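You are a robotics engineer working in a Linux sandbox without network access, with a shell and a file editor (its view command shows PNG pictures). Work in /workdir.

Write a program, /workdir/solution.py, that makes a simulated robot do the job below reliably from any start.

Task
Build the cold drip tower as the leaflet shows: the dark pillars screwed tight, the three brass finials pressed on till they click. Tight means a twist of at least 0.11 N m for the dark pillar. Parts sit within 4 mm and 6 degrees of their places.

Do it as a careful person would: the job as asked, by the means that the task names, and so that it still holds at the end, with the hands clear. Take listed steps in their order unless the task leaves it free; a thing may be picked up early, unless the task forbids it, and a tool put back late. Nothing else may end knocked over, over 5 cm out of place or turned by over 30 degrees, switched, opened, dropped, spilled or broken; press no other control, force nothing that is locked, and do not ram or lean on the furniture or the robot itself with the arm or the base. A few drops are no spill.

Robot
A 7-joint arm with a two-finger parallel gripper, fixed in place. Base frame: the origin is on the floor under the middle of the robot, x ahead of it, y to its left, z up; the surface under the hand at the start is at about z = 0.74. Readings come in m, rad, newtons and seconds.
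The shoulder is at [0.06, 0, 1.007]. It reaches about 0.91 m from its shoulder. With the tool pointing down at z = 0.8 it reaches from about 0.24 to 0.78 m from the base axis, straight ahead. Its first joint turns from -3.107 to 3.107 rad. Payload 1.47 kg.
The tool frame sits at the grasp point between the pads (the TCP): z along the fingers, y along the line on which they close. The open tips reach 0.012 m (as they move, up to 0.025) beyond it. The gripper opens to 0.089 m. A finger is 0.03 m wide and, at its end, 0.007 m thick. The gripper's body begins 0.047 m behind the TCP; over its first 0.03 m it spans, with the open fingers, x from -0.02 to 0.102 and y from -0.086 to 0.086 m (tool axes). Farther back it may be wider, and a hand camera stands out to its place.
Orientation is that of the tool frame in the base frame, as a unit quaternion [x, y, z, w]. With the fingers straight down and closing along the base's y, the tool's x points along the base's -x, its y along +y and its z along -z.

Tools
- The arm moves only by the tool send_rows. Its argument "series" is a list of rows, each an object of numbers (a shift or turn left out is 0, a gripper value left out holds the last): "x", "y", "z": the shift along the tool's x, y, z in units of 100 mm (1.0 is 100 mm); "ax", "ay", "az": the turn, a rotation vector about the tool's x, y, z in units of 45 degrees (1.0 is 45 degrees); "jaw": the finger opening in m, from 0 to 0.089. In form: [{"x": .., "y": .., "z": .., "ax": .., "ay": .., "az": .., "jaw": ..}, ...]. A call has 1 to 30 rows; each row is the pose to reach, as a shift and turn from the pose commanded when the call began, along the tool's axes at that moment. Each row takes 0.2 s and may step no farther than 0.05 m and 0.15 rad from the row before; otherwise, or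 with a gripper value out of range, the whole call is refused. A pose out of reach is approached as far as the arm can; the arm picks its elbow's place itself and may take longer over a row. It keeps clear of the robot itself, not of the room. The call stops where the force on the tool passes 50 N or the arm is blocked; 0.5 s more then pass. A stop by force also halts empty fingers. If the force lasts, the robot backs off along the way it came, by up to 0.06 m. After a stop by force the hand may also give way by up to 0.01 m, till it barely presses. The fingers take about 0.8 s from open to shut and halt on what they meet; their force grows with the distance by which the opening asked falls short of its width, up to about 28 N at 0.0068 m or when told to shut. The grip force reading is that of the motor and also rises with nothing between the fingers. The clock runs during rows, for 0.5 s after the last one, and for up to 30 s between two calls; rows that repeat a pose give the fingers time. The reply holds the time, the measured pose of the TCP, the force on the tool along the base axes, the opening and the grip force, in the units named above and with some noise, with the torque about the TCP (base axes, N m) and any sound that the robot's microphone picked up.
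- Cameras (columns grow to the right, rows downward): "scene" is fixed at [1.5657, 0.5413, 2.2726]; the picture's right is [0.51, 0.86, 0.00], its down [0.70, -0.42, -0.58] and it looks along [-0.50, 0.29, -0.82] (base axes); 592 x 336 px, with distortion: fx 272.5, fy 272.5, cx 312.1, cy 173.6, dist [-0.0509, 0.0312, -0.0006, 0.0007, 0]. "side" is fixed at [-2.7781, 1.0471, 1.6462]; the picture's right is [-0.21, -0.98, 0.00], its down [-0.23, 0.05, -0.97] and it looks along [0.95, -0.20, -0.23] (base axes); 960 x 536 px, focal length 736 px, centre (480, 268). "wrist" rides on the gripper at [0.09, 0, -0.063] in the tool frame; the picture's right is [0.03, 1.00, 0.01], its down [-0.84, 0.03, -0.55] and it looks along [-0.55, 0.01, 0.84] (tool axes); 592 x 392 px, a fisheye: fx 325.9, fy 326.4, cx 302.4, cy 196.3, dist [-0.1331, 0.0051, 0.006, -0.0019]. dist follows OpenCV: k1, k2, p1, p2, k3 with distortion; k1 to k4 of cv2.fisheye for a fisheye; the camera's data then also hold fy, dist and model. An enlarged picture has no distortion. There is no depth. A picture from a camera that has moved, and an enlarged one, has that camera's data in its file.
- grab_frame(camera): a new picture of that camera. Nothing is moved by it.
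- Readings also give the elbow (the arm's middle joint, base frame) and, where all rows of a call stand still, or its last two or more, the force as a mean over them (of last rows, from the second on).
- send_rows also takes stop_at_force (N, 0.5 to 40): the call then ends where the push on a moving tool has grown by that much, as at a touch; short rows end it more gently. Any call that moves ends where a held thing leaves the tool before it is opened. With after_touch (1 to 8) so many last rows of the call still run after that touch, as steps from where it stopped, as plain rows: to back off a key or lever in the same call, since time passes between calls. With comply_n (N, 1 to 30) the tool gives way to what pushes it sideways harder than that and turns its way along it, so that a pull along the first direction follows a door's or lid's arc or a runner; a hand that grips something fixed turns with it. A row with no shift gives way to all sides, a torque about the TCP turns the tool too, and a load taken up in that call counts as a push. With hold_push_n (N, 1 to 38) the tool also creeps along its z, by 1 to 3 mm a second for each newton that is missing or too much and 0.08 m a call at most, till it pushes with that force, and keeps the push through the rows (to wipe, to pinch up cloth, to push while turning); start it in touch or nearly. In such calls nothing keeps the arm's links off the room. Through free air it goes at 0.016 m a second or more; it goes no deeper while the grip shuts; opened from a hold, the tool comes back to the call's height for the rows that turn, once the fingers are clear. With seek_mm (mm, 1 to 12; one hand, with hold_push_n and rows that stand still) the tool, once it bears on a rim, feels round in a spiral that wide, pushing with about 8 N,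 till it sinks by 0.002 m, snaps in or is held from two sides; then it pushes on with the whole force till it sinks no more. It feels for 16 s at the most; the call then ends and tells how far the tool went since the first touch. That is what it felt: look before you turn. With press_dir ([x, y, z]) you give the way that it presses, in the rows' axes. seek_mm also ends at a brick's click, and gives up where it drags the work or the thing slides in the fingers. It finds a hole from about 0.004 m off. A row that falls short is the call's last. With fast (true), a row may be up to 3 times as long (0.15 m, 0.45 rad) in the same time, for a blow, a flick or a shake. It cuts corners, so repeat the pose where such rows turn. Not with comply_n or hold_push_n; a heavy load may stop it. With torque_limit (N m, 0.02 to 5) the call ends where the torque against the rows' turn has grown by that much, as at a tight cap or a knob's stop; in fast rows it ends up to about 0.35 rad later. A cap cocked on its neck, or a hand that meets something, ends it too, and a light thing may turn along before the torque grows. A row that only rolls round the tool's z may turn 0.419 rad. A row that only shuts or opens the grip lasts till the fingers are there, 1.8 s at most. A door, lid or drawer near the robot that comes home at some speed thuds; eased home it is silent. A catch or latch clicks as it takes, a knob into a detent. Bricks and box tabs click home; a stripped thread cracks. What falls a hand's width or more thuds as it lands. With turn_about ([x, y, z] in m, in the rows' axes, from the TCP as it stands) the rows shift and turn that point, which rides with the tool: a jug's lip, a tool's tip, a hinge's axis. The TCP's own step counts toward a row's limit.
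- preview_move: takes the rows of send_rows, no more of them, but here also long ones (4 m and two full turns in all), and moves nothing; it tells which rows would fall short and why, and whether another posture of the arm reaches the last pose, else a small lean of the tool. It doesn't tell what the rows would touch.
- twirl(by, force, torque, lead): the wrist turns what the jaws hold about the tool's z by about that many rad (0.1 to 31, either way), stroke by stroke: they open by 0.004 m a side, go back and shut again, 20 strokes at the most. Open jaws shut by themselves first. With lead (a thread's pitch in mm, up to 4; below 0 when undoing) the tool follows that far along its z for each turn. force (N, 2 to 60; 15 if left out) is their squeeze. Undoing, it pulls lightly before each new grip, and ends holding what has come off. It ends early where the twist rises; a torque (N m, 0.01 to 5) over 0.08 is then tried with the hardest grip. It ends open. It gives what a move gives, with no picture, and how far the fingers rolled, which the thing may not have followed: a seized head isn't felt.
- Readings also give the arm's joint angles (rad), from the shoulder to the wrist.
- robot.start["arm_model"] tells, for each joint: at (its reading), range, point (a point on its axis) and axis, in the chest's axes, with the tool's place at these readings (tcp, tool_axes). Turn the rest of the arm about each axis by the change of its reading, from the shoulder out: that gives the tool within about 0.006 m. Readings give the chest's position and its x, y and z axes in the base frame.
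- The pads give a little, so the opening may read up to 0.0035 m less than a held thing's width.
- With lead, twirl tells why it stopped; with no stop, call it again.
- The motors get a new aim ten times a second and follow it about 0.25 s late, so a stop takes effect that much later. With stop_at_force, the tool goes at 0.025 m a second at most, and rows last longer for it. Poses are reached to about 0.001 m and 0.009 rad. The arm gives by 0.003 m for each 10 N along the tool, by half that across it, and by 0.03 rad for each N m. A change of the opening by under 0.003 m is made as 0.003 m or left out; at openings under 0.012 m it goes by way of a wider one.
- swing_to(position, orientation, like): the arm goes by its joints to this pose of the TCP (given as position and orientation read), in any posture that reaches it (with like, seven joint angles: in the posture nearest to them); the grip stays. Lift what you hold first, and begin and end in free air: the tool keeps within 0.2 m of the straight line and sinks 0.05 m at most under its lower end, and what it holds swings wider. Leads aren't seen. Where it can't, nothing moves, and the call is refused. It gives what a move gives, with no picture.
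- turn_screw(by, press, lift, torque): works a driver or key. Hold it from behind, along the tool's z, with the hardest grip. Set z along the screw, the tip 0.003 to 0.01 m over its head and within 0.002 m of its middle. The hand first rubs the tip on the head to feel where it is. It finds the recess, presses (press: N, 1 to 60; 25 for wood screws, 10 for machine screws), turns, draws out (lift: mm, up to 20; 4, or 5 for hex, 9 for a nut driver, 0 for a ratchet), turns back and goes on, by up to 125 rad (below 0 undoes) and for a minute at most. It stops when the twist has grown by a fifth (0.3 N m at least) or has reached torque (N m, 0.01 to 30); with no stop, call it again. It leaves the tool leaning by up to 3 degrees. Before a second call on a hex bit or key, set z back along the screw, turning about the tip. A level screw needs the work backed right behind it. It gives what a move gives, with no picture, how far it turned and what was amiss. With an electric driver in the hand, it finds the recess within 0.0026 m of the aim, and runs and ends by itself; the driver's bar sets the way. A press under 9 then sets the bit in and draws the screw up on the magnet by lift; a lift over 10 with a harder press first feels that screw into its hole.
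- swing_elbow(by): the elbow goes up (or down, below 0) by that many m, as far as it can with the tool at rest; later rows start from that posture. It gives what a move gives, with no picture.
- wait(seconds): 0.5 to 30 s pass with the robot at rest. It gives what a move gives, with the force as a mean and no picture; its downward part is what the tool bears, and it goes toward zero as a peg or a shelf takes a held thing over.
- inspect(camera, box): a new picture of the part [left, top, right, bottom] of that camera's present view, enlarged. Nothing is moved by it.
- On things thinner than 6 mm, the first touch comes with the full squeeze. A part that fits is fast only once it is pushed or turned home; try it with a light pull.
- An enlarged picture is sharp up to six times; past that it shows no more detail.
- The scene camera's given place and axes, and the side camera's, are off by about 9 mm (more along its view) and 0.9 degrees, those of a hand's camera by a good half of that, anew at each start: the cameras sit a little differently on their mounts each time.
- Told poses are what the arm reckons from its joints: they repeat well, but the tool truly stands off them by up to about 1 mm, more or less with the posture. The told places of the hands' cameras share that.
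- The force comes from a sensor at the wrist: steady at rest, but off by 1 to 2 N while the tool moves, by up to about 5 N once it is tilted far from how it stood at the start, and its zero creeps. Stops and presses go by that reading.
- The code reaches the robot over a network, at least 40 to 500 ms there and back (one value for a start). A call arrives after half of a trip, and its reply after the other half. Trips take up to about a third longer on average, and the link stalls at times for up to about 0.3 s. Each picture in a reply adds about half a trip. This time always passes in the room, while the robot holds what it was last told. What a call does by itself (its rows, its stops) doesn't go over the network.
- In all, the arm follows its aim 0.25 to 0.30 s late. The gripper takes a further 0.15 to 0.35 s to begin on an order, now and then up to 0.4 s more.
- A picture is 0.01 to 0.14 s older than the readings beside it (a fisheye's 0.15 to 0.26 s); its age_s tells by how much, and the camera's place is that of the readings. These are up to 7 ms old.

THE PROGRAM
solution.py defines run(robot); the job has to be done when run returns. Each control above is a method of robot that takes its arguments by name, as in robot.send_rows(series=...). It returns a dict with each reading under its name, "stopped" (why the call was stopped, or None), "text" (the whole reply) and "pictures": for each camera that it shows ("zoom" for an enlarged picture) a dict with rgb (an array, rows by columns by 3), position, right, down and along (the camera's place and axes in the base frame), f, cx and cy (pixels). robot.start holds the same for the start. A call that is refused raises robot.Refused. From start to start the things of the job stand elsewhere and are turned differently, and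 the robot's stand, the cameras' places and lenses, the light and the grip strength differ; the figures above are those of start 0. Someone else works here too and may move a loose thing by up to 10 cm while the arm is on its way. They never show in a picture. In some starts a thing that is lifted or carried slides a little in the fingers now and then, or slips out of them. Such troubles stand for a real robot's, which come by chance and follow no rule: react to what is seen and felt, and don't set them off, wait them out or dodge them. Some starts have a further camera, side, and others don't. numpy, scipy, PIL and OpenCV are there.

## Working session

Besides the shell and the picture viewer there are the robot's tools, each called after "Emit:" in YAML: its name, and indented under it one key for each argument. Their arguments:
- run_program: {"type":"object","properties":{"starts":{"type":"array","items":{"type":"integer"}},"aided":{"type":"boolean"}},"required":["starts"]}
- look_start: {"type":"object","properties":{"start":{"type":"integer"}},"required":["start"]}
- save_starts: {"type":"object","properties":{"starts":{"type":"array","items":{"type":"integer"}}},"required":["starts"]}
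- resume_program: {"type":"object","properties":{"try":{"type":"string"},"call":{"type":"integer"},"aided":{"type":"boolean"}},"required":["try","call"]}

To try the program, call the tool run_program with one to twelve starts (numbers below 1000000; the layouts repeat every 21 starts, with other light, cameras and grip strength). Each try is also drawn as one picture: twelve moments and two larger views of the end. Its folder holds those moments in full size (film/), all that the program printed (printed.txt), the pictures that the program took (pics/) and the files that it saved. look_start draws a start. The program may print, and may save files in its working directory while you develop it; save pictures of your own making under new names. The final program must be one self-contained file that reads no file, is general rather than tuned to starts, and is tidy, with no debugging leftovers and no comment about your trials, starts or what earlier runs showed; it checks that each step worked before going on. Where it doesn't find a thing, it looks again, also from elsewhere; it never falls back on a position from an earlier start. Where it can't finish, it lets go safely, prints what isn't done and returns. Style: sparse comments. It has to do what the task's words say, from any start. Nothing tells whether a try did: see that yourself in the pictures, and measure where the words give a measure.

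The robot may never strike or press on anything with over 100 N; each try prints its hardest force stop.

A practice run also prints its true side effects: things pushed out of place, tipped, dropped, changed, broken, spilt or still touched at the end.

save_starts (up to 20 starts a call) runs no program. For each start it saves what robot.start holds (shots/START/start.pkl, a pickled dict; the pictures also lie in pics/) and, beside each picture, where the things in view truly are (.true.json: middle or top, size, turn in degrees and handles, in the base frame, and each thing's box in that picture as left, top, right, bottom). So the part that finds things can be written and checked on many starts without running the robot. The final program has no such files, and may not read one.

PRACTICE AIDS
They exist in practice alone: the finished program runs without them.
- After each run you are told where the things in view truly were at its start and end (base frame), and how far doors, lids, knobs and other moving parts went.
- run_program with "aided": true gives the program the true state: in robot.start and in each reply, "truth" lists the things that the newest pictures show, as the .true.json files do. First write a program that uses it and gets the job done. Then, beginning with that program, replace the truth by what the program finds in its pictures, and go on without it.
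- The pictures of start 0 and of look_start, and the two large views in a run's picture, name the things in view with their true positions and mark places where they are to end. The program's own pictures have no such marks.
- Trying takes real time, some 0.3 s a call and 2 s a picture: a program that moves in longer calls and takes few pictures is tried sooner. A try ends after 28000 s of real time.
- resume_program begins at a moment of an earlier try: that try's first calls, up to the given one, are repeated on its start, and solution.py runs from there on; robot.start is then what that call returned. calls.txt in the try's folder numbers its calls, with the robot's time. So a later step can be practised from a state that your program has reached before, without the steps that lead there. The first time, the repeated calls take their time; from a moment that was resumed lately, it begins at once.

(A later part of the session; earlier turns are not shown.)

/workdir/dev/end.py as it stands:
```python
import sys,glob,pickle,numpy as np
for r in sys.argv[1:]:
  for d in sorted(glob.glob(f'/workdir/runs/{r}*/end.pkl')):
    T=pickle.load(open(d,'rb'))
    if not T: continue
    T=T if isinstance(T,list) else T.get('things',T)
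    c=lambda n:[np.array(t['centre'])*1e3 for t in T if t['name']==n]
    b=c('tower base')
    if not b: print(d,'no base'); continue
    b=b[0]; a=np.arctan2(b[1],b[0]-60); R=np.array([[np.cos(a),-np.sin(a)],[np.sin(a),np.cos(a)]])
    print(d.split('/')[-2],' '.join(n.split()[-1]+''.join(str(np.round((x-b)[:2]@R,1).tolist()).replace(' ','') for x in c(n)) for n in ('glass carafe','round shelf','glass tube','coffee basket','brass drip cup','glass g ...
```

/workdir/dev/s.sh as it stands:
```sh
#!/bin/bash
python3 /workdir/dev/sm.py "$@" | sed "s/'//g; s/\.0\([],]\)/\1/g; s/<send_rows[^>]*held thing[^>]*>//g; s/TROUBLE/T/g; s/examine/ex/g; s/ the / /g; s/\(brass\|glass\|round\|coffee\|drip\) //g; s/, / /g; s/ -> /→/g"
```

Emit:
run_program:
  starts: [63,67,68,69,70,71,72,73]
  aided: true

```text
start 63: the program ran to its end; ended at 1920 s after 910 calls; force stops 0; side effects: none; picture: runs/040_start63/film.png
truly, at the start (base frame, m): tower base middle [0.337, 0.348, 0.757], turned -113.0 degrees; glass carafe middle [-0.123, 0.547, 0.784], turned 74.0 degrees; round shelf middle [0.09, 0.398, 0.759], turned -10.0 degrees; round shelf middle [0.239, 0.595, 0.759], turned 16.0 degrees; glass tube middle [0.435, 0.212, 0.78], turned 79.0 degrees; coffee basket middle [0.553, 0.114, 0.773], turned -125.0 degrees; pale pillar middle [0.534, 0.349, 0.83], turned -130.0 degrees; pale pillar middle [0.572, 0.285, 0.83], turned 84.0 degrees; pale pillar middle [0.612, 0.255, 0.83], turned 25.0 degrees; brass drip cup middle [0.669, 0.214, 0.786], turned -3.0 degrees; glass globe middle [0.616, 0.046, 0.789], turned 121.0 degrees; globe cover middle [-0.03, 0.424, 0.756], turned 100.0 degrees; dark pillar middle [0.492, 0.286, 0.816], turned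 -107.0 degrees; dark pillar middle [0.541, 0.257, 0.816], turned 3.0 degrees; dark pillar middle [0.59, 0.228, 0.816], turned -109.0 degrees; brass finial middle [-0.041, 0.678, 0.749], turned -73.0 degrees
truly, at the end (base frame, m): tower base middle [0.335, 0.347, 0.757], turned -114.0 degrees; glass carafe middle [0.334, 0.347, 0.81], turned 4.0 degrees; round shelf middle [0.335, 0.347, 1.006], turned 6.0 degrees; round shelf middle [0.335, 0.347, 0.873], turned 6.0 degrees; glass tube middle [0.335, 0.347, 0.907], turned 119.0 degrees; coffee basket middle [0.334, 0.347, 0.923], turned -122.0 degrees; pale pillar middle [0.329, 0.409, 0.949], turned -107.0 degrees; pale pillar middle [0.392, 0.322, 0.949], turned 124.0 degrees; pale pillar middle [0.285, 0.31, 0.949], turned 85.0 degrees; brass drip cup middle [0.336, 0.348, 1.002], turned 37.0 degrees; glass globe middle [0.336, 0.347, 1.062], turned 177.0 degrees; globe cover middle [0.335, 0.347, 1.119], turned 47.0 degrees; dark pillar middle [0.392, 0.322, 0.824], turned -163.0 degrees; dark pillar middle [0.328, 0.409, 0.824], turned 169.0 degrees; dark pillar middle [0.285, 0.31, 0.824], turned -177.0 degrees; brass finial middle [0.284, 0.31, 1.022], turned -165.0 degrees
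The tower is built.

start 67: the program ran to its end; ended at 1622 s after 818 calls; force stops 0; side effects: none; picture: runs/040_start67/film.png
truly, at the start (base frame, m): tower base middle [0.506, -0.263, 0.755], turned 7.0 degrees; glass carafe middle [0.391, 0.196, 0.784], turned -43.0 degrees; round shelf middle [0.398, 0.047, 0.755], turned 85.0 degrees; round shelf middle [0.583, 0.018, 0.755], turned -46.0 degrees; glass tube middle [0.293, -0.418, 0.781], turned 32.0 degrees; coffee basket middle [0.343, -0.546, 0.773], turned 101.0 degrees; pale pillar middle [0.478, -0.435, 0.836], turned 74.0 degrees; pale pillar middle [0.468, -0.498, 0.836], turned -112.0 degrees; pale pillar middle [0.465, -0.585, 0.836], turned -137.0 degrees; brass drip cup middle [0.442, -0.657, 0.787], turned -124.0 degrees; glass globe middle [0.311, -0.208, 0.79], turned -88.0 degrees; globe cover middle [0.563, 0.291, 0.754], turned 32.0 degrees; dark pillar middle [0.426, -0.446, 0.82], turned -173.0 degrees; dark pillar middle [0.421, -0.509, 0.82], turned -55.0 degrees; dark pillar middle [0.417, -0.571, 0.82], turned -171.0 degrees; brass finial middle [0.478, 0.252, 0.746], turned -119.0 degrees
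truly, at the end (base frame, m): tower base middle [0.505, -0.262, 0.755], turned 8.0 degrees; glass carafe middle [0.504, -0.262, 0.813], turned -93.0 degrees; round shelf middle [0.504, -0.262, 0.883], turned 8.0 degrees; round shelf middle [0.505, -0.263, 1.029], turned 7.0 degrees; glass tube middle [0.504, -0.262, 0.92], turned 62.0 degrees; coffee basket middle [0.505, -0.262, 0.939], turned 135.0 degrees; pale pillar middle [0.568, -0.289, 0.967], turned 104.0 degrees; pale pillar middle [0.45, -0.304, 0.967], turned -102.0 degrees; pale pillar middle [0.496, -0.194, 0.967], turned -97.0 degrees; brass drip cup middle [0.505, -0.263, 1.025], turned -94.0 degrees; glass globe middle [0.505, -0.262, 1.091], turned -68.0 degrees; globe cover middle [0.505, -0.262, 1.154], turned -24.0 degrees; dark pillar middle [0.495, -0.194, 0.829], turned -176.0 degrees; dark pillar middle [0.45, -0.305, 0.829], turned -134.0 degrees; dark pillar middle [0.569, -0.288, 0.829], turned 171.0 degrees; brass finial middle [0.568, -0.289, 1.047], turned -131.0 degrees
The tower is built.

start 68: the program ran to its end; ended at 1345 s after 623 calls; force stops 0; side effects: none; picture: runs/040_start68/film.png
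truly, at the start (base frame, m): tower base middle [0.441, 0.398, 0.754], turned -36.0 degrees; glass carafe middle [0.081, 0.667, 0.782], turned 51.0 degrees; round shelf middle [0.169, 0.45, 0.757], turned -130.0 degrees; round shelf middle [0.298, 0.607, 0.757], turned 1.0 degrees; glass tube middle [0.49, 0.009, 0.778], turned 147.0 degrees; coffee basket middle [0.358, 0.225, 0.771], turned 121.0 degrees; pale pillar middle [0.543, 0.19, 0.829], turned -169.0 degrees; pale pillar middle [0.573, 0.169, 0.829], turned -137.0 degrees; pale pillar middle [0.653, 0.112, 0.829], turned 64.0 degrees; brass drip cup middle [0.695, 0.077, 0.785], turned 117.0 degrees; glass globe middle [0.64, 0.453, 0.787], turned 54.0 degrees; globe cover middle [-0.03, 0.697, 0.753], turned -144.0 degrees; dark pillar middle [0.507, 0.125, 0.815], turned 53.0 degrees; dark pillar middle [0.56, 0.103, 0.815], turned -51.0 degrees; dark pillar middle [0.613, 0.08, 0.815], turned -96.0 degrees; brass finial middle [-0.007, 0.525, 0.746], turned 154.0 degrees
truly, at the end (base frame, m): tower base middle [0.441, 0.398, 0.754], turned -37.0 degrees; glass carafe middle [0.442, 0.397, 0.809], turned 10.0 degrees; round shelf middle [0.441, 0.398, 1.007], turned -157.0 degrees; round shelf middle [0.441, 0.397, 0.873], turned -37.0 degrees; glass tube middle [0.441, 0.397, 0.907], turned -163.0 degrees; coffee basket middle [0.441, 0.397, 0.924], turned 139.0 degrees; pale pillar middle [0.466, 0.34, 0.95], turned -159.0 degrees; pale pillar middle [0.378, 0.405, 0.95], turned -57.0 degrees; pale pillar middle [0.479, 0.448, 0.95], turned 104.0 degrees; brass drip cup middle [0.442, 0.398, 1.003], turned 156.0 degrees; glass globe middle [0.442, 0.397, 1.064], turned 62.0 degrees; globe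 cover middle [0.442, 0.397, 1.121], turned 160.0 degrees; dark pillar middle [0.378, 0.405, 0.822], turned -99.0 degrees; dark pillar middle [0.466, 0.34, 0.823], turned 118.0 degrees; dark pillar middle [0.479, 0.449, 0.823], turned 102.0 degrees; brass finial middle [0.479, 0.448, 1.024], turned 150.0 degrees
The tower is built.

start 69: the program ran to its end; ended at 1248 s after 636 calls; force stops 0; side effects: none; picture: runs/040_start69/film.png
truly, at the start (base frame, m): tower base middle [0.361, 0.442, 0.762], turned -8.0 degrees; glass carafe middle [0.535, 0.06, 0.788], turned -112.0 degrees; round shelf middle [0.054, 0.451, 0.765], turned 84.0 degrees; round shelf middle [0.198, 0.595, 0.764], turned 9.0 degrees; glass tube middle [0.152, 0.303, 0.785], turned -23.0 degrees; coffee basket middle [0.43, 0.163, 0.778], turned -35.0 degrees; pale pillar middle [0.578, 0.368, 0.834], turned -121.0 degrees; pale pillar middle [0.618, 0.324, 0.834], turned 134.0 degrees; pale pillar middle [0.657, 0.272, 0.834], turned -6.0 degrees; brass drip cup middle [0.674, 0.215, 0.791], turned -77.0 degrees; glass globe middle [-0.151, 0.582, 0.793], turned -27.0 degrees; globe cover middle [-0.025, 0.76, 0.761], turned 102.0 degrees; dark pillar middle [0.542, 0.348, 0.82], turned -10.0 degrees; dark pillar middle [0.575, 0.303, 0.82], turned -125.0 degrees; dark pillar middle [0.608, 0.258, 0.82], turned 177.0 degrees; brass finial middle [0.074, 0.721, 0.754], turned 92.0 degrees
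truly, at the end (base frame, m): tower base middle [0.36, 0.442, 0.762], turned -9.0 degrees; glass carafe middle [0.36, 0.441, 0.814], turned -43.0 degrees; round shelf middle [0.36, 0.442, 0.876], turned 110.0 degrees; round shelf middle [0.361, 0.443, 1.006], turned -10.0 degrees; glass tube middle [0.36, 0.442, 0.909], turned -33.0 degrees; coffee basket middle [0.36, 0.442, 0.925], turned -1.0 degrees; pale pillar middle [0.371, 0.503, 0.951], turned -71.0 degrees; pale pillar middle [0.407, 0.404, 0.951], turned 154.0 degrees; pale pillar middle [0.303, 0.421, 0.951], turned 44.0 degrees; brass drip cup middle [0.362, 0.442, 1.002], turned -37.0 degrees; glass globe middle [0.361, 0.442, 1.061], turned -81.0 degrees; globe cover middle [0.362, 0.442, 1.117], turned 101.0 degrees; dark pillar middle [0.37, 0.503, 0.828], turned -127.0 degrees; dark pillar middle [0.303, 0.421, 0.828], turned 73.0 degrees; dark pillar middle [0.408, 0.404, 0.828], turned 36.0 degrees; brass finial middle [0.371, 0.503, 1.022], turned 178.0 degrees
The tower is built.

start 70: the program ran to its end; ended at 1351 s after 608 calls; force stops 0; side effects: none; picture: runs/040_start70/film.png
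truly, at the start (base frame, m): tower base middle [0.548, -0.189, 0.753], turned 84.0 degrees; glass carafe middle [0.396, -0.403, 0.78], turned 84.0 degrees; round shelf middle [0.391, 0.115, 0.755], turned -123.0 degrees; round shelf middle [0.574, 0.075, 0.755], turned -49.0 degrees; glass tube middle [0.332, -0.095, 0.777], turned -175.0 degrees; coffee basket middle [0.29, -0.223, 0.77], turned 54.0 degrees; pale pillar middle [0.537, -0.355, 0.828], turned 170.0 degrees; pale pillar middle [0.553, -0.385, 0.828], turned 72.0 degrees; pale pillar middle [0.58, -0.478, 0.828], turned 34.0 degrees; brass drip cup middle [0.563, -0.545, 0.783], turned -87.0 degrees; glass globe middle [0.438, 0.255, 0.786], turned -112.0 degrees; globe cover middle [0.623, 0.352, 0.752], turned 18.0 degrees; dark pillar middle [0.491, -0.365, 0.813], turned -29.0 degrees; dark pillar middle [0.504, -0.421, 0.813], turned 46.0 degrees; dark pillar middle [0.518, -0.477, 0.813], turned -108.0 degrees; brass finial middle [0.313, 0.261, 0.745], turned -16.0 degrees
truly, at the end (base frame, m): tower base middle [0.547, -0.19, 0.753], turned 84.0 degrees; glass carafe middle [0.547, -0.189, 0.807], turned 124.0 degrees; round shelf middle [0.547, -0.19, 0.871], turned -156.0 degrees; round shelf middle [0.547, -0.19, 1.005], turned -36.0 degrees; glass tube middle [0.547, -0.19, 0.905], turned -175.0 degrees; coffee basket middle [0.547, -0.189, 0.922], turned 73.0 degrees; pale pillar middle [0.584, -0.139, 0.948], turned -150.0 degrees; pale pillar middle [0.574, -0.247, 0.948], turned 81.0 degrees; pale pillar middle [0.484, -0.183, 0.948], turned 54.0 degrees; brass drip cup middle [0.547, -0.19, 1.002], turned -66.0 degrees; glass globe middle [0.547, -0.19, 1.062], turned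 -168.0 degrees; globe cover middle [0.547, -0.191, 1.12], turned -38.0 degrees; dark pillar middle [0.485, -0.183, 0.821], turned 11.0 degrees; dark pillar middle [0.573, -0.247, 0.821], turned 59.0 degrees; dark pillar middle [0.584, -0.138, 0.821], turned -38.0 degrees; brass finial middle [0.484, -0.183, 1.022], turned 142.0 degrees
The tower is built.

start 71: the program ran to its end; ended at 1374 s after 692 calls; force stops 0; side effects: none; picture: runs/040_start71/film.png
truly, at the start (base frame, m): tower base middle [0.468, 0.266, 0.763], turned -77.0 degrees; glass carafe middle [0.573, -0.098, 0.793], turned -122.0 degrees; round shelf middle [0.193, 0.403, 0.764], turned 149.0 degrees; round shelf middle [0.37, 0.496, 0.764], turned -26.0 degrees; glass tube middle [0.257, 0.204, 0.789], turned -111.0 degrees; coffee basket middle [0.399, 0.052, 0.781], turned 35.0 degrees; pale pillar middle [0.588, 0.198, 0.844], turned 108.0 degrees; pale pillar middle [0.613, 0.111, 0.844], turned -51.0 degrees; pale pillar middle [0.682, 0.098, 0.844], turned -173.0 degrees; brass drip cup middle [0.702, 0.004, 0.796], turned 90.0 degrees; glass globe middle [0.061, 0.481, 0.798], turned -24.0 degrees; globe cover middle [0.204, 0.727, 0.762], turned 169.0 degrees; dark pillar middle [0.537, 0.132, 0.828], turned -125.0 degrees; dark pillar middle [0.58, 0.087, 0.828], turned 176.0 degrees; dark pillar middle [0.623, 0.043, 0.828], turned -134.0 degrees; brass finial middle [0.205, 0.607, 0.755], turned 85.0 degrees
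truly, at the end (base frame, m): tower base middle [0.467, 0.266, 0.763], turned -77.0 degrees; glass carafe middle [0.467, 0.266, 0.822], turned -103.0 degrees; round shelf middle [0.467, 0.266, 1.035], turned 43.0 degrees; round shelf middle [0.467, 0.266, 0.891], turned -77.0 degrees; glass tube middle [0.467, 0.266, 0.927], turned -131.0 degrees; coffee basket middle [0.467, 0.265, 0.945], turned 48.0 degrees; pale pillar middle [0.532, 0.281, 0.974], turned 128.0 degrees; pale pillar middle [0.421, 0.315, 0.974], turned -21.0 degrees; pale pillar middle [0.447, 0.201, 0.974], turned -154.0 degrees; brass drip cup middle [0.467, 0.266, 1.031], turned 166.0 degrees; glass globe middle [0.466, 0.266, 1.096], turned -75.0 degrees; globe cover middle [0.466, 0.266, 1.158], turned 124.0 degrees; dark pillar middle [0.447, 0.201, 0.837], turned 176.0 degrees; dark pillar middle [0.533, 0.281, 0.837], turned 121.0 degrees; dark pillar middle [0.42, 0.315, 0.837], turned -123.0 degrees; brass finial middle [0.532, 0.281, 1.053], turned -76.0 degrees
The tower is built.

start 72: the program ran to its end; ended at 1275 s after 587 calls; force stops 0; side effects: none; picture: runs/040_start72/film.png
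truly, at the start (base frame, m): tower base middle [0.564, -0.13, 0.749], turned -166.0 degrees; glass carafe middle [0.276, 0.372, 0.775], turned 47.0 degrees; round shelf middle [0.349, 0.17, 0.751], turned 9.0 degrees; round shelf middle [0.56, 0.19, 0.746], turned -46.0 degrees; glass tube middle [0.356, -0.168, 0.772], turned -10.0 degrees; coffee basket middle [0.418, -0.434, 0.765], turned 13.0 degrees; pale pillar middle [0.659, -0.256, 0.821], turned -174.0 degrees; pale pillar middle [0.657, -0.311, 0.821], turned -153.0 degrees; pale pillar middle [0.642, -0.377, 0.821], turned -168.0 degrees; brass drip cup middle [0.623, -0.444, 0.778], turned -68.0 degrees; glass globe middle [0.425, -0.251, 0.78], turned 45.0 degrees; globe cover middle [0.463, 0.428, 0.748], turned -108.0 degrees; dark pillar middle [0.62, -0.256, 0.807], turned 172.0 degrees; dark pillar middle [0.612, -0.311, 0.807], turned -175.0 degrees; dark pillar middle [0.605, -0.366, 0.807], turned 177.0 degrees; brass finial middle [0.286, 0.251, 0.741], turned 69.0 degrees
truly, at the end (base frame, m): tower base middle [0.565, -0.13, 0.749], turned -166.0 degrees; glass carafe middle [0.565, -0.13, 0.801], turned -33.0 degrees; round shelf middle [0.565, -0.13, 0.864], turned -46.0 degrees; round shelf middle [0.565, -0.131, 0.994], turned -46.0 degrees; glass tube middle [0.566, -0.13, 0.897], turned 0.0 degrees; coffee basket middle [0.566, -0.13, 0.913], turned 44.0 degrees; pale pillar middle [0.506, -0.114, 0.938], turned -124.0 degrees; pale pillar middle [0.58, -0.19, 0.938], turned -143.0 degrees; pale pillar middle [0.609, -0.088, 0.938], turned -128.0 degrees; brass drip cup middle [0.565, -0.131, 0.99], turned -38.0 degrees; glass globe middle [0.564, -0.131, 1.049], turned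 60.0 degrees; globe cover middle [0.565, -0.131, 1.105], turned -173.0 degrees; dark pillar middle [0.609, -0.088, 0.815], turned -14.0 degrees; dark pillar middle [0.506, -0.113, 0.815], turned 37.0 degrees; dark pillar middle [0.579, -0.19, 0.815], turned 26.0 degrees; brass finial middle [0.609, -0.088, 1.01], turned 153.0 degrees
The tower is built.

start 73: the program ran to its end; ended at 1322 s after 665 calls; force stops 0; side effects: none; picture: runs/040_start73/film.png
truly, at the start (base frame, m): tower base middle [0.486, 0.025, 0.768], turned 165.0 degrees; glass carafe middle [0.349, -0.411, 0.798], turned 170.0 degrees; round shelf middle [0.34, 0.27, 0.768], turned -104.0 degrees; round shelf middle [0.549, 0.277, 0.768], turned -38.0 degrees; glass tube middle [0.301, 0.471, 0.794], turned -130.0 degrees; coffee basket middle [0.309, -0.289, 0.786], turned 64.0 degrees; pale pillar middle [0.573, -0.12, 0.85], turned -147.0 degrees; pale pillar middle [0.57, -0.176, 0.85], turned -88.0 degrees; pale pillar middle [0.593, -0.252, 0.85], turned 137.0 degrees; brass drip cup middle [0.614, -0.33, 0.801], turned 9.0 degrees; glass globe middle [0.421, -0.219, 0.804], turned 17.0 degrees; globe cover middle [0.452, 0.522, 0.767], turned 24.0 degrees; dark pillar middle [0.509, -0.144, 0.834], turned 111.0 degrees; dark pillar middle [0.531, -0.204, 0.834], turned -61.0 degrees; dark pillar middle [0.554, -0.263, 0.834], turned -78.0 degrees; brass finial middle [0.489, 0.437, 0.759], turned 168.0 degrees
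truly, at the end (base frame, m): tower base middle [0.485, 0.025, 0.768], turned 165.0 degrees; glass carafe middle [0.485, 0.025, 0.827], turned -119.0 degrees; round shelf middle [0.485, 0.025, 1.046], turned 165.0 degrees; round shelf middle [0.485, 0.025, 0.898], turned -75.0 degrees; glass tube middle [0.484, 0.024, 0.936], turned 170.0 degrees; coffee basket middle [0.485, 0.025, 0.954], turned 126.0 degrees; pale pillar middle [0.436, 0.075, 0.983], turned -77.0 degrees; pale pillar middle [0.466, -0.042, 0.983], turned -78.0 degrees; pale pillar middle [0.552, 0.043, 0.983], turned 176.0 degrees; brass drip cup middle [0.486, 0.025, 1.042], turned 39.0 degrees; glass globe middle [0.485, 0.025, 1.109], turned 46.0 degrees; globe cover middle [0.485, 0.025, 1.172], turned -25.0 degrees; dark pillar middle [0.467, -0.042, 0.843], turned -99.0 degrees; dark pillar middle [0.552, 0.043, 0.843], turned 101.0 degrees; dark pillar middle [0.436, 0.075, 0.843], turned 73.0 degrees; brass finial middle [0.466, -0.042, 1.064], turned 159.0 degrees
The tower is built.
```

```bash
cd /workdir && dev/s.sh 040 | cut -c1-200 | head -120; python3 dev/end.py 040 | cut -c1-220
```

```text
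040_start63 s0.9448 cNone cNone stock s0.9449 |1dar 4.3 tw18.5 tw4.0! |2dar 3.3 tw18.5 tw1.1! |3dar 3.5 tw18.3 tw1.5! |4car -0.3 |5she  <T 235 shelf slipped from fingers> <SLIP 235 shelf h 65 d 176 w 

040_start67 s1.0435 cNone cNone stock s1.0421 |1dar h120:0.93/10.3 4.7 tw18.5 tw0.5! |2dar 10.6 10.0 9.9 10.1 3.8 tw18.5 tw0.5! |3dar 3.8 tw19.0 tw0.0! |4car -0.0 |5she 0.4 |6tub 0.3 |7bas 0.5 |8pal 0

040_start68 s0.9565 cNone cNone stock s0.9568 |1dar 2.6 tw15.6! |2dar 2.2 tw15.8! |3dar 2.5 tw15.8! |4car 0.3 |5she 0.4 |6tub 0.6 |7bas 0.4 |8pal 0.9 |9pal 0.1 |10pal 0.7 |11she 0.2 |12fin 2.8 snap@20

040_start69 s0.9231 cNone cNone stock s0.9234 |1dar 1.5 tw15.0! |2dar 2.5 tw15.4! |3dar 3.0 tw15.4! |4car 0.5 |5she 0.4 |6tub 0.0 |7bas 0.2 |8pal 0.5 |9pal 0.7 |10pal 0.2 |11she 0.9 |12fin m413she:F0.

040_start70 s0.956 cNone cNone stock s0.9555 |1dar 3.3 tw17.8! |2dar 3.2 tw17.6! |3dar 3.1 tw18.0! |4car -0.0 |5she 0.0 |6tub -0.1 |7bas 0.2 |8pal c.67 0.1 |9pal 0.2 |10pal 0.5 |11she 0.0 |12fin 2.2 s

040_start71 s1.0323 cNone cNone stock s1.0328 |1dar 4.4 tw18.5 tw1.1! |2dar 4.5 tw18.3 tw1.5! |3dar 4.7 tw18.2 tw1.5! |4car 0.7 |5she 0.9 |6tub 0.6 |7bas 0.5 |8pal 0.2 |9pal 0.4 |10pal 1.0 |11she -0.0

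040_start72 s0.9276 cNone cNone stock s0.9283 |1dar 2.9 tw15.0! |2dar 3.2 tw15.2! |3dar 2.7 tw15.1! |4car 0.6 |5she 0.3 |6tub 0.3 |7bas 0.3 |8pal 0.5 |9pal 0.4 |10pal 0.3 |11she 0.5 |12fin 1.5 snap@12

040_start73 s1.0552 cNone cNone stock s1.0558 |1dar 3.8 tw16.2! |2dar 3.5 tw16.2! |3dar 3.3 tw16.4! |4car 0.3 |5she -0.5 |6tub 0.1 |7bas -0.2 |8pal <ex 299 finial (0.68 [592,488,760] 85)→(0 [595,486,7

040_start63 carafe[-0.6,0.8] shelf[0.0,0.0][0.0,0.0] tube[0.0,0.0] basket[-0.6,0.8] cup[1.4,-0.2] globe[0.6,-0.8] cover[0.0,0.0]
040_start67 carafe[-0.9,-0.5] shelf[-0.9,-0.5][0.5,-0.9] tube[-0.9,-0.5] basket[0.0,0.0] cup[0.5,-0.9] globe[0.0,0.0] cover[0.0,0.0]
040_start68 carafe[-0.0,-1.4] shelf[0.0,0.0][-0.7,-0.7] tube[-0.7,-0.7] basket[-0.7,-0.7] cup[0.7,-0.7] globe[-0.0,-1.4] cover[-0.0,-1.4]
040_start69 carafe[-0.8,-0.6] shelf[0.0,0.0][1.4,-0.3] tube[0.0,0.0] basket[0.0,0.0] cup[1.1,-1.7] globe[0.6,-0.8] cover[1.1,-1.7]
040_start70 carafe[-0.4,0.9] shelf[0.0,0.0][0.0,0.0] tube[0.0,0.0] basket[-0.4,0.9] cup[0.0,0.0] globe[0.0,0.0] cover[0.4,-0.9]
040_start71 carafe[0.0,0.0] shelf[0.0,0.0][0.0,0.0] tube[0.0,0.0] basket[-0.5,-0.8] cup[0.0,0.0] globe[-0.8,0.5] cover[-0.8,0.5]
040_start72 carafe[0.0,0.0] shelf[0.0,0.0][0.2,-1.0] tube[1.0,0.2] basket[1.0,0.2] cup[0.2,-1.0] globe[-0.7,-1.2] cover[0.2,-1.0]
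040_start73 carafe[0.0,0.0] shelf[0.0,0.0][0.0,0.0] tube[-1.1,-0.9] basket[0.0,0.0] cup[1.0,-0.1] globe[0.0,0.0] cover[0.0,0.0]
```

View /workdir/runs/040_start63/film.png

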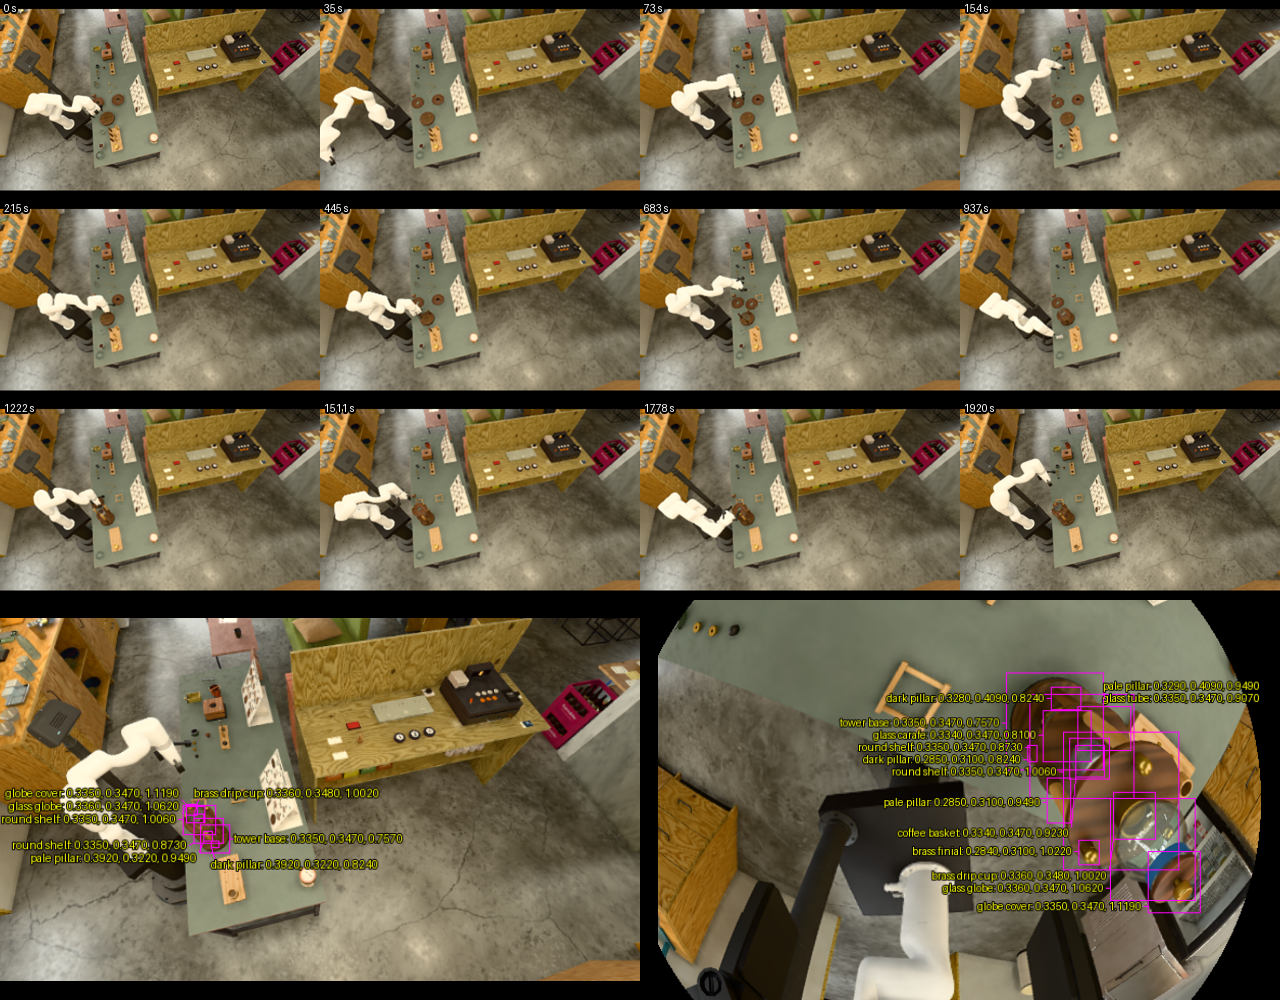

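```bash
cd /workdir && cat src/10_geometry.py src/15_parts.py src/30_arm.py
```

```text
"""Builds the cold drip tower, guided by the wrist camera and the force sensor."""
import contextlib
import copy
import functools
import heapq
import itertools
from dataclasses import dataclass, field

import cv2
import numpy as np
from scipy import ndimage
from scipy.optimize import least_squares
from scipy.sparse.csgraph import dijkstra
from scipy.spatial.distance import cdist
from scipy.spatial.transform import Rotation

MM = 0.001
EX, EY, UP = np.eye(3)


class Trouble(Exception):
    """A step did not work out, but may on another try."""


class Stuck(Exception):
    """The job cannot be finished."""


# ---------------------------------------------------------------- geometry

def norm(v):
    return np.linalg.norm(v, axis=-1)


def unit(v):
    return v / norm(v)[..., None]


def wrap(angle, period=2 * np.pi):
    return (angle + period / 2) % period - period / 2


def heading(angle):
    return np.stack([np.cos(angle), np.sin(angle), np.zeros_like(angle)], -1)


def bearing(v):
    return np.arctan2(v[..., 1], v[..., 0])


def at_height(p, z):
    return np.array([p[0], p[1], z])


def turn(vector):
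    return Rotation.from_rotvec(vector).as_matrix()


def turn_of(matrix):
    return Rotation.from_matrix(matrix).as_rotvec()


def angle_between(a, b):
    return np.arctan2(norm(np.cross(a, b)), a @ b)


def turn_onto(a, b):
    axis = np.cross(a, b)
    return turn(axis / (norm(axis) + 1e-12) * angle_between(a, b))


def tool_axes(azimuth, lean=0.0):
    """Fingers down and leaning towards azimuth, the side on which the camera sits."""
    out = heading(azimuth)
    z = np.sin(lean) * out - np.cos(lean) * UP
    x = np.cos(lean) * out + np.sin(lean) * UP
    return np.stack([x, np.cross(z, x), z], 1)


def spokes(count, normal=UP):
    return heading(np.arange(count) * 2 * np.pi / count) @ turn_onto(UP, normal).T


def shifted(pose, shift):
    return pose[0] + shift, pose[1]


def between(start, goal, step):
    """Poses along the straight way, the goal last."""
    spin = turn_of(goal[1] @ start[1].T)
    count = int(max(norm(goal[0] - start[0]) / step, norm(spin) / 0.12)) + 1
    return [(start[0] + k * (goal[0] - start[0]), turn(k * spin) @ start[1]) for k in np.arange(1, count + 1) / count]


def carried(balls, pose):
    return np.c_[pose[0] + balls[:, :3] @ pose[1].T, balls[:, 3]]


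def post(foot, height, radius):
    """An upright cylinder in the form (foot, axis, length, radius)."""
    return np.r_[foot, UP, height, radius]


def gaps(balls, cylinders):
    """For each ball (x, y, z, radius), its gap to the nearest of the cylinders."""
    centres, feet, axes = balls[:, :3], cylinders[:, :3], cylinders[:, 3:6]
    along = centres @ axes.T - (feet * axes).sum(1)
    beside = np.sqrt(np.maximum(cdist(centres, feet, "sqeuclidean") - along ** 2, 0)) - cylinders[:, 7]
    beyond = np.maximum(-along, along - cylinders[:, 6])
    distances = np.hypot(np.maximum(beside, 0), np.maximum(beyond, 0)) + np.minimum(np.maximum(beside, beyond), 0)
    return distances.min(1) - balls[:, 3]


def clearance(balls, cylinders):
    return gaps(np.atleast_2d(balls), cylinders).min()


def disc(radius, step):
    ticks = np.arange(-int(radius / step), int(radius / step) + 1) * step
    points = np.stack(np.meshgrid(ticks, ticks, [0.0]), -1).reshape(-1, 3)
    return points[norm(points) <= radius]


# ---------------------------------------------------------------- the kit
# Measures are millimetres of a kit with its pillars 66 mm from the middle; the scale is measured.

PITCH_RADIUS = 66
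THIRDS = np.arange(3) * 2 * np.pi / 3


@dataclass(eq=False)
class Kind:
    """A part that is round about its axis; heights count from its lowest point."""
    name: str
    stack: list                                  # cylinders (radius, top), from the bottom up
    rings: list                                  # edges (radius, height, degrees seen to each side)
    flanks: list = field(default_factory=list)   # outlines of cylinders (radius, bottom, top)
    domes: list = field(default_factory=list)    # outlines of balls (radius, height, from and to degrees)
    holes: list = field(default_factory=list)    # edges (radius, height) of the three pillar holes
    tints: list = field(default_factory=list)    # (radius, height, whether the colour there is warm)
    count: int = 1
    rest: float = 0                              # its height over the table in the kit
    on_side: float = np.pi / 2                   # its tilt when it lies on its side
    holds: list = field(default_factory=list)    # where to grip it (width, height, lowest height for the fingers)
    entry: float = 0                             # how far it slides into its seat
    proud: float = 0                             # how much of that is left to screwing or pressing

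    @property
    def height(self):
        return self.stack[-1][1]

    @property
    def radius(self):
        return max(radius for radius, _ in self.stack)


BASE = Kind("tower base", [(89, 28), (42, 35)], [(87.4, 28, 180), (41.7, 35, 180), (37.1, 35, 180)],
            holes=[(4.2, 28), (7.15, 28)], tints=[(20, 28, True), (80, 28, True)])
TOWER = Kind("tower", [(92, 320)], [])
INSERT = Kind("insert", [(7.15, 0)], [(4.2, 0, 180), (7.15, 0, 180)])
STUD = Kind("stud", [(4, 11)], [(4.3, 0, 90), (3.5, 11, 180)], [(3.9, 2, 9)])
DARK = Kind("dark pillar", [(4, 10), (10.5, 118), (4, 141)], [(10.4, 11, 80), (10.3, 118, 150), (3.1, 141, 180)],
            [(10.4, 14, 116), (3.9, 122, 138)], tints=[(0, 60, True), (0, 85, True), (0, 110, True)],
            count=3, rest=10, holds=[(21, 104, 80), (21, 70, 45), (21, 35, 14)], entry=10, proud=5)
PALE = Kind("pale pillar", [(10.5, 130), (4, 150)], [(10.5, 1.6, 80), (10.5, 15.6, 80), (10.4, 130, 150), (2.9, 151, 180)],
            [(10.5, 4, 128), (3.9, 134, 148)], tints=[(0, 70, True), (0, 100, True), (0, 125, True)],
            count=3, rest=20, holds=[(21, 116, 90), (21, 75, 50), (21, 35, 10)], entry=13)
CARAFE = Kind("glass carafe", [(36, 50), (31, 62), (25, 70), (22.4, 92)],
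              [(22.4, 70, 180), (22.4, 85.8, 180), (36, 4.5, 80)], [(36.1, 5, 40), (22.4, 73, 83)],
              tints=[(22.4, 78, True), (22, 10, False)], holds=[(44.8, 84, 73), (72, 25, 8)], entry=7)
SHELF = Kind("round shelf", [(82, 10)], [(81.4, 9.7, 180), (21.2, 10, 180)], holes=[(4.8, 10)],
             tints=[(35, 10, True), (74, 10, True)], count=2, rest=15, holds=[(67, 7, 1.5)], entry=23)
TUBE = Kind("glass tube", [(19.5, 12), (28, 85)], [(28.2, 66, 180), (28.2, 76.2, 180)], [(28.1, 15, 84)],
            tints=[(28.3, 71, False), (0, 40, False), (0, 64, False)], holds=[(56, 72, 50), (56, 36, 16)], entry=12)
BASKET = Kind("coffee basket", [(23.5, 60), (28, 70)], [(27.9, 69.7, 180), (23.8, 70, 180), (22.8, 0, 80)],
              [(23.2, 4, 45)], tints=[(8, 66, True), (36, 70, False)],
              on_side=1.5, holds=[(56, 67, 60.5), (46.5, 28, 8)], entry=60)
CUP = Kind("brass drip cup", [(3, 7), (6, 23), (20, 32), (25, 49)],
           [(25.1, 49, 180), (21.4, 49, 180), (25.1, 32, 180), (20.1, 24.5, 180)], [(25.3, 34, 48), (20.1, 25, 31), (6, 8, 20)],
           tints=[(12, 45, True), (23, 49, True)], rest=24, on_side=1.0, holds=[(50, 43, 35)], entry=12)
GLOBE = Kind("glass globe", [(19.8, 12), (28, 19), (37, 29), (44.5, 68), (39, 77), (33, 85), (27.4, 103)],
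             [(27.3, 86, 180), (27.3, 99, 180)], [(27.3, 88, 97), (19.6, 3, 12)], [(44.4, 50, 60, 180)],
             tints=[(27.4, 92, False), (20, 50, False)], holds=[(54.4, 96, 86), (39.6, 5, -30)], entry=12)
COVER = Kind("globe cover", [(23, 8), (29, 13), (10, 33)], [(23, 0, 180), (28.9, 13, 180), (9.6, 31.4, 180)],
             [(9.7, 23, 31)], tints=[(21, 13, True), (39, 13, False)],
             on_side=2.3, holds=[(19.5, 27, 15.5), (58, 11, 3)], entry=8)
FINIAL = Kind("brass finial", [(8.5, 11), (9.3, 24)], [(8.2, 0, 70)], [(8.45, 1, 10)], [(9.35, 15.4, 0, 110)],
              tints=[(0, 5, True), (0, 17, True)], count=3, on_side=1.5, holds=[(19, 15.4, 5)], entry=10, proud=3)
KIT = [SHELF, BASKET, COVER, GLOBE, CARAFE, TUBE, DARK, CUP, PALE, FINIAL]
GLASS = [CARAFE, TUBE, GLOBE]
BAND_SHOWN = 0.6                                 # the share of a band round a glass that shows its colour


@dataclass(eq=False)
class Part:
    """A part in its place; or, with arrays of feet and axes, a crowd of places that it may have."""
    kind: Kind
    size: float                # metres for each millimetre of its kind
    foot: np.ndarray
    axes: np.ndarray = field(default_factory=lambda: np.eye(3))
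    score: float = 0.0

    def __getitem__(self, index):
        return self.placed(self.foot[index], self.axes[index] if self.axes.ndim == 3 else self.axes)

    @property
    def axis(self):
        return self.axes[..., 2]

    @property
    def middle(self):
        return self.at(self.kind.height / 2)

    @property
    def top(self):
        return self.at(self.kind.height)

    @property
    def radius(self):
        return self.kind.radius * self.size

    @property
    def entry(self):
        return self.kind.entry * self.size

    @property
    def tilt(self):
        return angle_between(self.axis, UP)

    @property
    def lying(self):
        return np.sin(self.tilt) > 0.3

    @property
    def bottom(self):
        """The height of its lowest point."""
        heights = [0] + [top for _, top in self.kind.stack]
        return np.min([self.at(height)[..., 2] - radius * self.size * np.sin(self.tilt)
                       for k, (radius, _) in enumerate(self.kind.stack) for height in heights[k:k + 2]], 0)

    def at(self, height):
        return self.foot + height * self.size * self.axis

    def pillar_places(self, height):
        return self.at(height) + PITCH_RADIUS * self.size * heading(THIRDS) @ self.axes.T

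    def cylinders(self):
        bottoms = [0] + [top for _, top in self.kind.stack]
        return np.array([np.r_[self.at(bottom), self.axis, (top - bottom) * self.size, radius * self.size]
                         for bottom, (radius, top) in zip(bottoms, self.kind.stack)])

    def balls(self):
        balls = []
        for cylinder in self.cylinders():
            length, radius = cylinder[6:]
            thick = radius if radius < 12 * MM else min(8 * MM, length / 2)
            ring = (radius - thick) * spokes(int((radius - thick) / (3 * MM)) + 1, self.axis)
            for height in np.linspace(thick, length - thick, int(length / (18 * MM)) + 1):
                balls += [np.r_[point, thick] for point in cylinder[:3] + height * self.axis + ring]
        return np.array(balls)

    def placed(self, foot, axes=None, score=0.0):
        return Part(self.kind, self.size, foot, self.axes if axes is None else axes, score)

    def pointed(self, middle, axis):
        side = unit(np.cross(axis, [0.6, 0.8, 0.01]))
        return self.placed(middle - self.kind.height / 2 * self.size * axis, np.stack([side, np.cross(axis, side), axis], -1))

    def resting(self, spot, axis):
        """Along this axis, with its middle over the spot and its lowest point level with it."""
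        part = self.pointed(spot, axis)
        return part.placed(part.foot + (spot[..., 2] - part.bottom)[..., None] * UP)

    def nudged(self, change):
        """Shifted and turned about its middle."""
        spin = turn(change[3:])
        return self.placed(self.middle + change[:3] + spin @ (self.foot - self.middle), spin @ self.axes)

    def carried(self, pose):
        """From the tool frame into the base frame."""
        return self.placed(pose[0] + pose[1] @ self.foot, pose[1] @ self.axes)

    def seen_from(self, pose):
        """From the base frame into the tool frame."""
        return self.placed((self.foot - pose[0]) @ pose[1], pose[1].T @ self.axes, self.score)

    def update(self, seen):
        self.foot, self.axes, self.score = seen.foot, seen.axes, seen.score


# ---------------------------------------------------------------- the arm

OPEN = 0.089
# Balls about the wrist: back along the forearm, along the elbow's axis, along the wrist's, to the tool's, along that; radius.
LINKS = MM * np.array([(0, 0, 0, 0, 0, 52), (0, 0, -65, 0, 0, 50), (60, 0, -75, 0, 0, 42), (115, 0, -55, 0, 0, 42),
                       (160, 0, -5, 0, 0, 50), (215, 0, 0, 0, 0, 50), (280, 0, 0, 0, 0, 58), (290, -70, 0, 0, 0, 65),
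                       (0, 0, 15, 0, 0, 52), (0, 0, 15, 76, -10, 52), (0, 0, 0, 76, 0, 52), (0, 0, 0, 76, 50, 50)])
MAST = [post([-0.115, 0.185, 0], 1.5, 0.025), post([-0.08, 0.185, 1.46], 0.15, 0.1)]   # the robot's own, with its head


class Arm:
    """Kinematics of the arm, used to try motions before they are made."""

    def __init__(self, start):
        model, chest = start["arm_model"], np.array(start["chest position"])
        self.at = np.array(model["at"])
        self.low, self.high = np.array(model["range"]).T
        self.points = np.array(model["point"] + [model["tcp"]]) + chest
        self.axes = unit(np.array(model["axis"]))
        self.tool = Rotation.from_matrix(np.array(model["tool_axes"]).T).as_matrix()
        self.skew = np.array([np.cross(np.eye(3), axis) for axis in self.axes])
        self.shoulder = self.points[0]

    def forward(self, joints):
        """Joint points with the TCP last, joint axes, and the tool's axes."""
        change = (joints - self.at)[:, None, None]
        turns = np.eye(3) + np.sin(change) * self.skew + (1 - np.cos(change)) * self.skew @ self.skew
        frames = np.array(list(itertools.accumulate(turns, np.matmul)))
        links = np.einsum("nij,nj->ni", frames, np.diff(self.points, axis=0))
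        points = np.cumsum(np.vstack([self.shoulder, links]), 0)
        return points, np.einsum("nij,nj->ni", frames, self.axes), frames[-1] @ self.tool

    def pose(self, joints):
        points, _, axes = self.forward(joints)
        return points[-1], axes

    def azimuth(self, point):
        return bearing(point - self.shoulder)

    def reach(self, point):
        return norm((point - self.shoulder)[..., :2])

    def place(self, azimuth, reach, height):
        return at_height(self.shoulder + reach * heading(azimuth), height)

    def attitude(self, pose):
        """The tool's roll and its leans outwards and sideways, as seen from the shoulder."""
        axes = turn(-self.azimuth(pose[0]) * UP) @ pose[1]
        lean = turn_onto(-UP, axes[:, 2])
        sideways, inward, _ = turn_of(lean)
        return bearing(lean.T @ axes[:, 0]), -inward, sideways

    def solve(self, pose, seed=None, elbow=0.0):
        """The joints for the pose, onward from the seed or else with the elbow turned this far aside; or None."""
        roll, outward, sideways = self.attitude(pose)
        guess = [self.azimuth(pose[0]) - 0.6 * elbow, 0.2, elbow, 1.7, sideways, 1.3 - 0.5 * outward, -roll]
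        joints, free = np.array(guess if seed is None else seed), (np.arange(7) != 2) | (seed is not None)
        for _ in range(25):
            points, pivots, tool = self.forward(joints)
            error = np.r_[pose[0] - points[-1], 0.3 * turn_of(pose[1] @ tool.T)]
            if norm(error) < 0.3 * MM:
                return joints
            jacobian = np.c_[np.cross(pivots, points[-1] - points[:7]), 0.3 * pivots][free]
            step = np.linalg.solve(jacobian @ jacobian.T + 1e-4 * np.eye(free.sum()), jacobian @ error)
            joints[free] += step / max(1, 2 * np.abs(step).max())
        return None

    def comfortable(self, joints):
        """Whether every joint has room to spare, with the elbow and the wrist not stretched."""
        return np.all((joints > self.low + 0.12) & (joints < self.high - 0.12)) and joints[3] > 0.65 and joints[5] > 0.15

    def swing(self, start, end, step):
        """Postures from start to end, between which the hand moves by about this step."""
        shares = np.linspace(0, 1, 9)
        poses = [self.pose(start + share * (end - start)) for share in shares]
        pace = max(max(norm(a[0] - b[0]), 0.2 * norm(turn_of(a[1].T @ b[1]))) for a, b in zip(poses, poses[1:]))
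        return np.linspace(start, end, int(pace / shares[1] / step) + 2)[1:]

    def balls(self, joints):
        """The forearm and the wrist, which bulge sideways along the axes of their joints."""
        points, axes, _ = self.forward(joints)
        frame = np.array([-axes[4], axes[3], axes[5], np.cross(axes[6], axes[5]), axes[6]])
        return np.c_[points[5] + LINKS[:, :5] @ frame, LINKS[:, 5]]


def fingertip(opening):
    """How far the tips reach beyond the TCP at this opening."""
    return np.sqrt(0.055 ** 2 - (opening / 2 - 0.009) ** 2) - 0.030


def finger_corners(opening):
    sections = [(x, y, -back) for back, thick in ((0, 8), (42, 17)) for x in (-15.5, 15.5) for y in (0, thick)]
    return np.array(sections) * MM + [0, opening / 2, fingertip(opening)]


def finger_balls(opening):
    half, tip = opening / 2 / MM, fingertip(opening) / MM
    finger = [(x, half + 3.5, tip - back, 4) for x in (-12, 0, 12) for back in (4, 12)]
    finger += [(x, half + size, tip - back, size) for x in (-9, 9) for back, size in ((22, 6), (33, 8))]
    finger += [(0, half + 14, tip - 47, 15), (0, half + 25, tip - 62, 16), (0, half / 2 + 35, tip / 2 - 76, 18)]
    return np.array(finger) * MM


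def hand_balls(opening):
    """The gripper with its camera as balls (x, y, z, radius) in the tool frame."""
    body = np.array([(0, 0, -67, 20), (0, 22, -105, 40), (0, -22, -105, 40), (0, 0, -145, 44), (0, 0, -195, 46),
                     (0, 0, -247, 50), (95, 0, -75, 30), (68, 0, -110, 14), (45, 0, -135, 14),
                     (-50, 12, -112, 22), (-50, -12, -112, 22), (-50, 0, -135, 22)]) * MM
    finger = finger_balls(min(opening, OPEN))
    return np.vstack([finger, finger * [1, -1, 1, 1], body])
```

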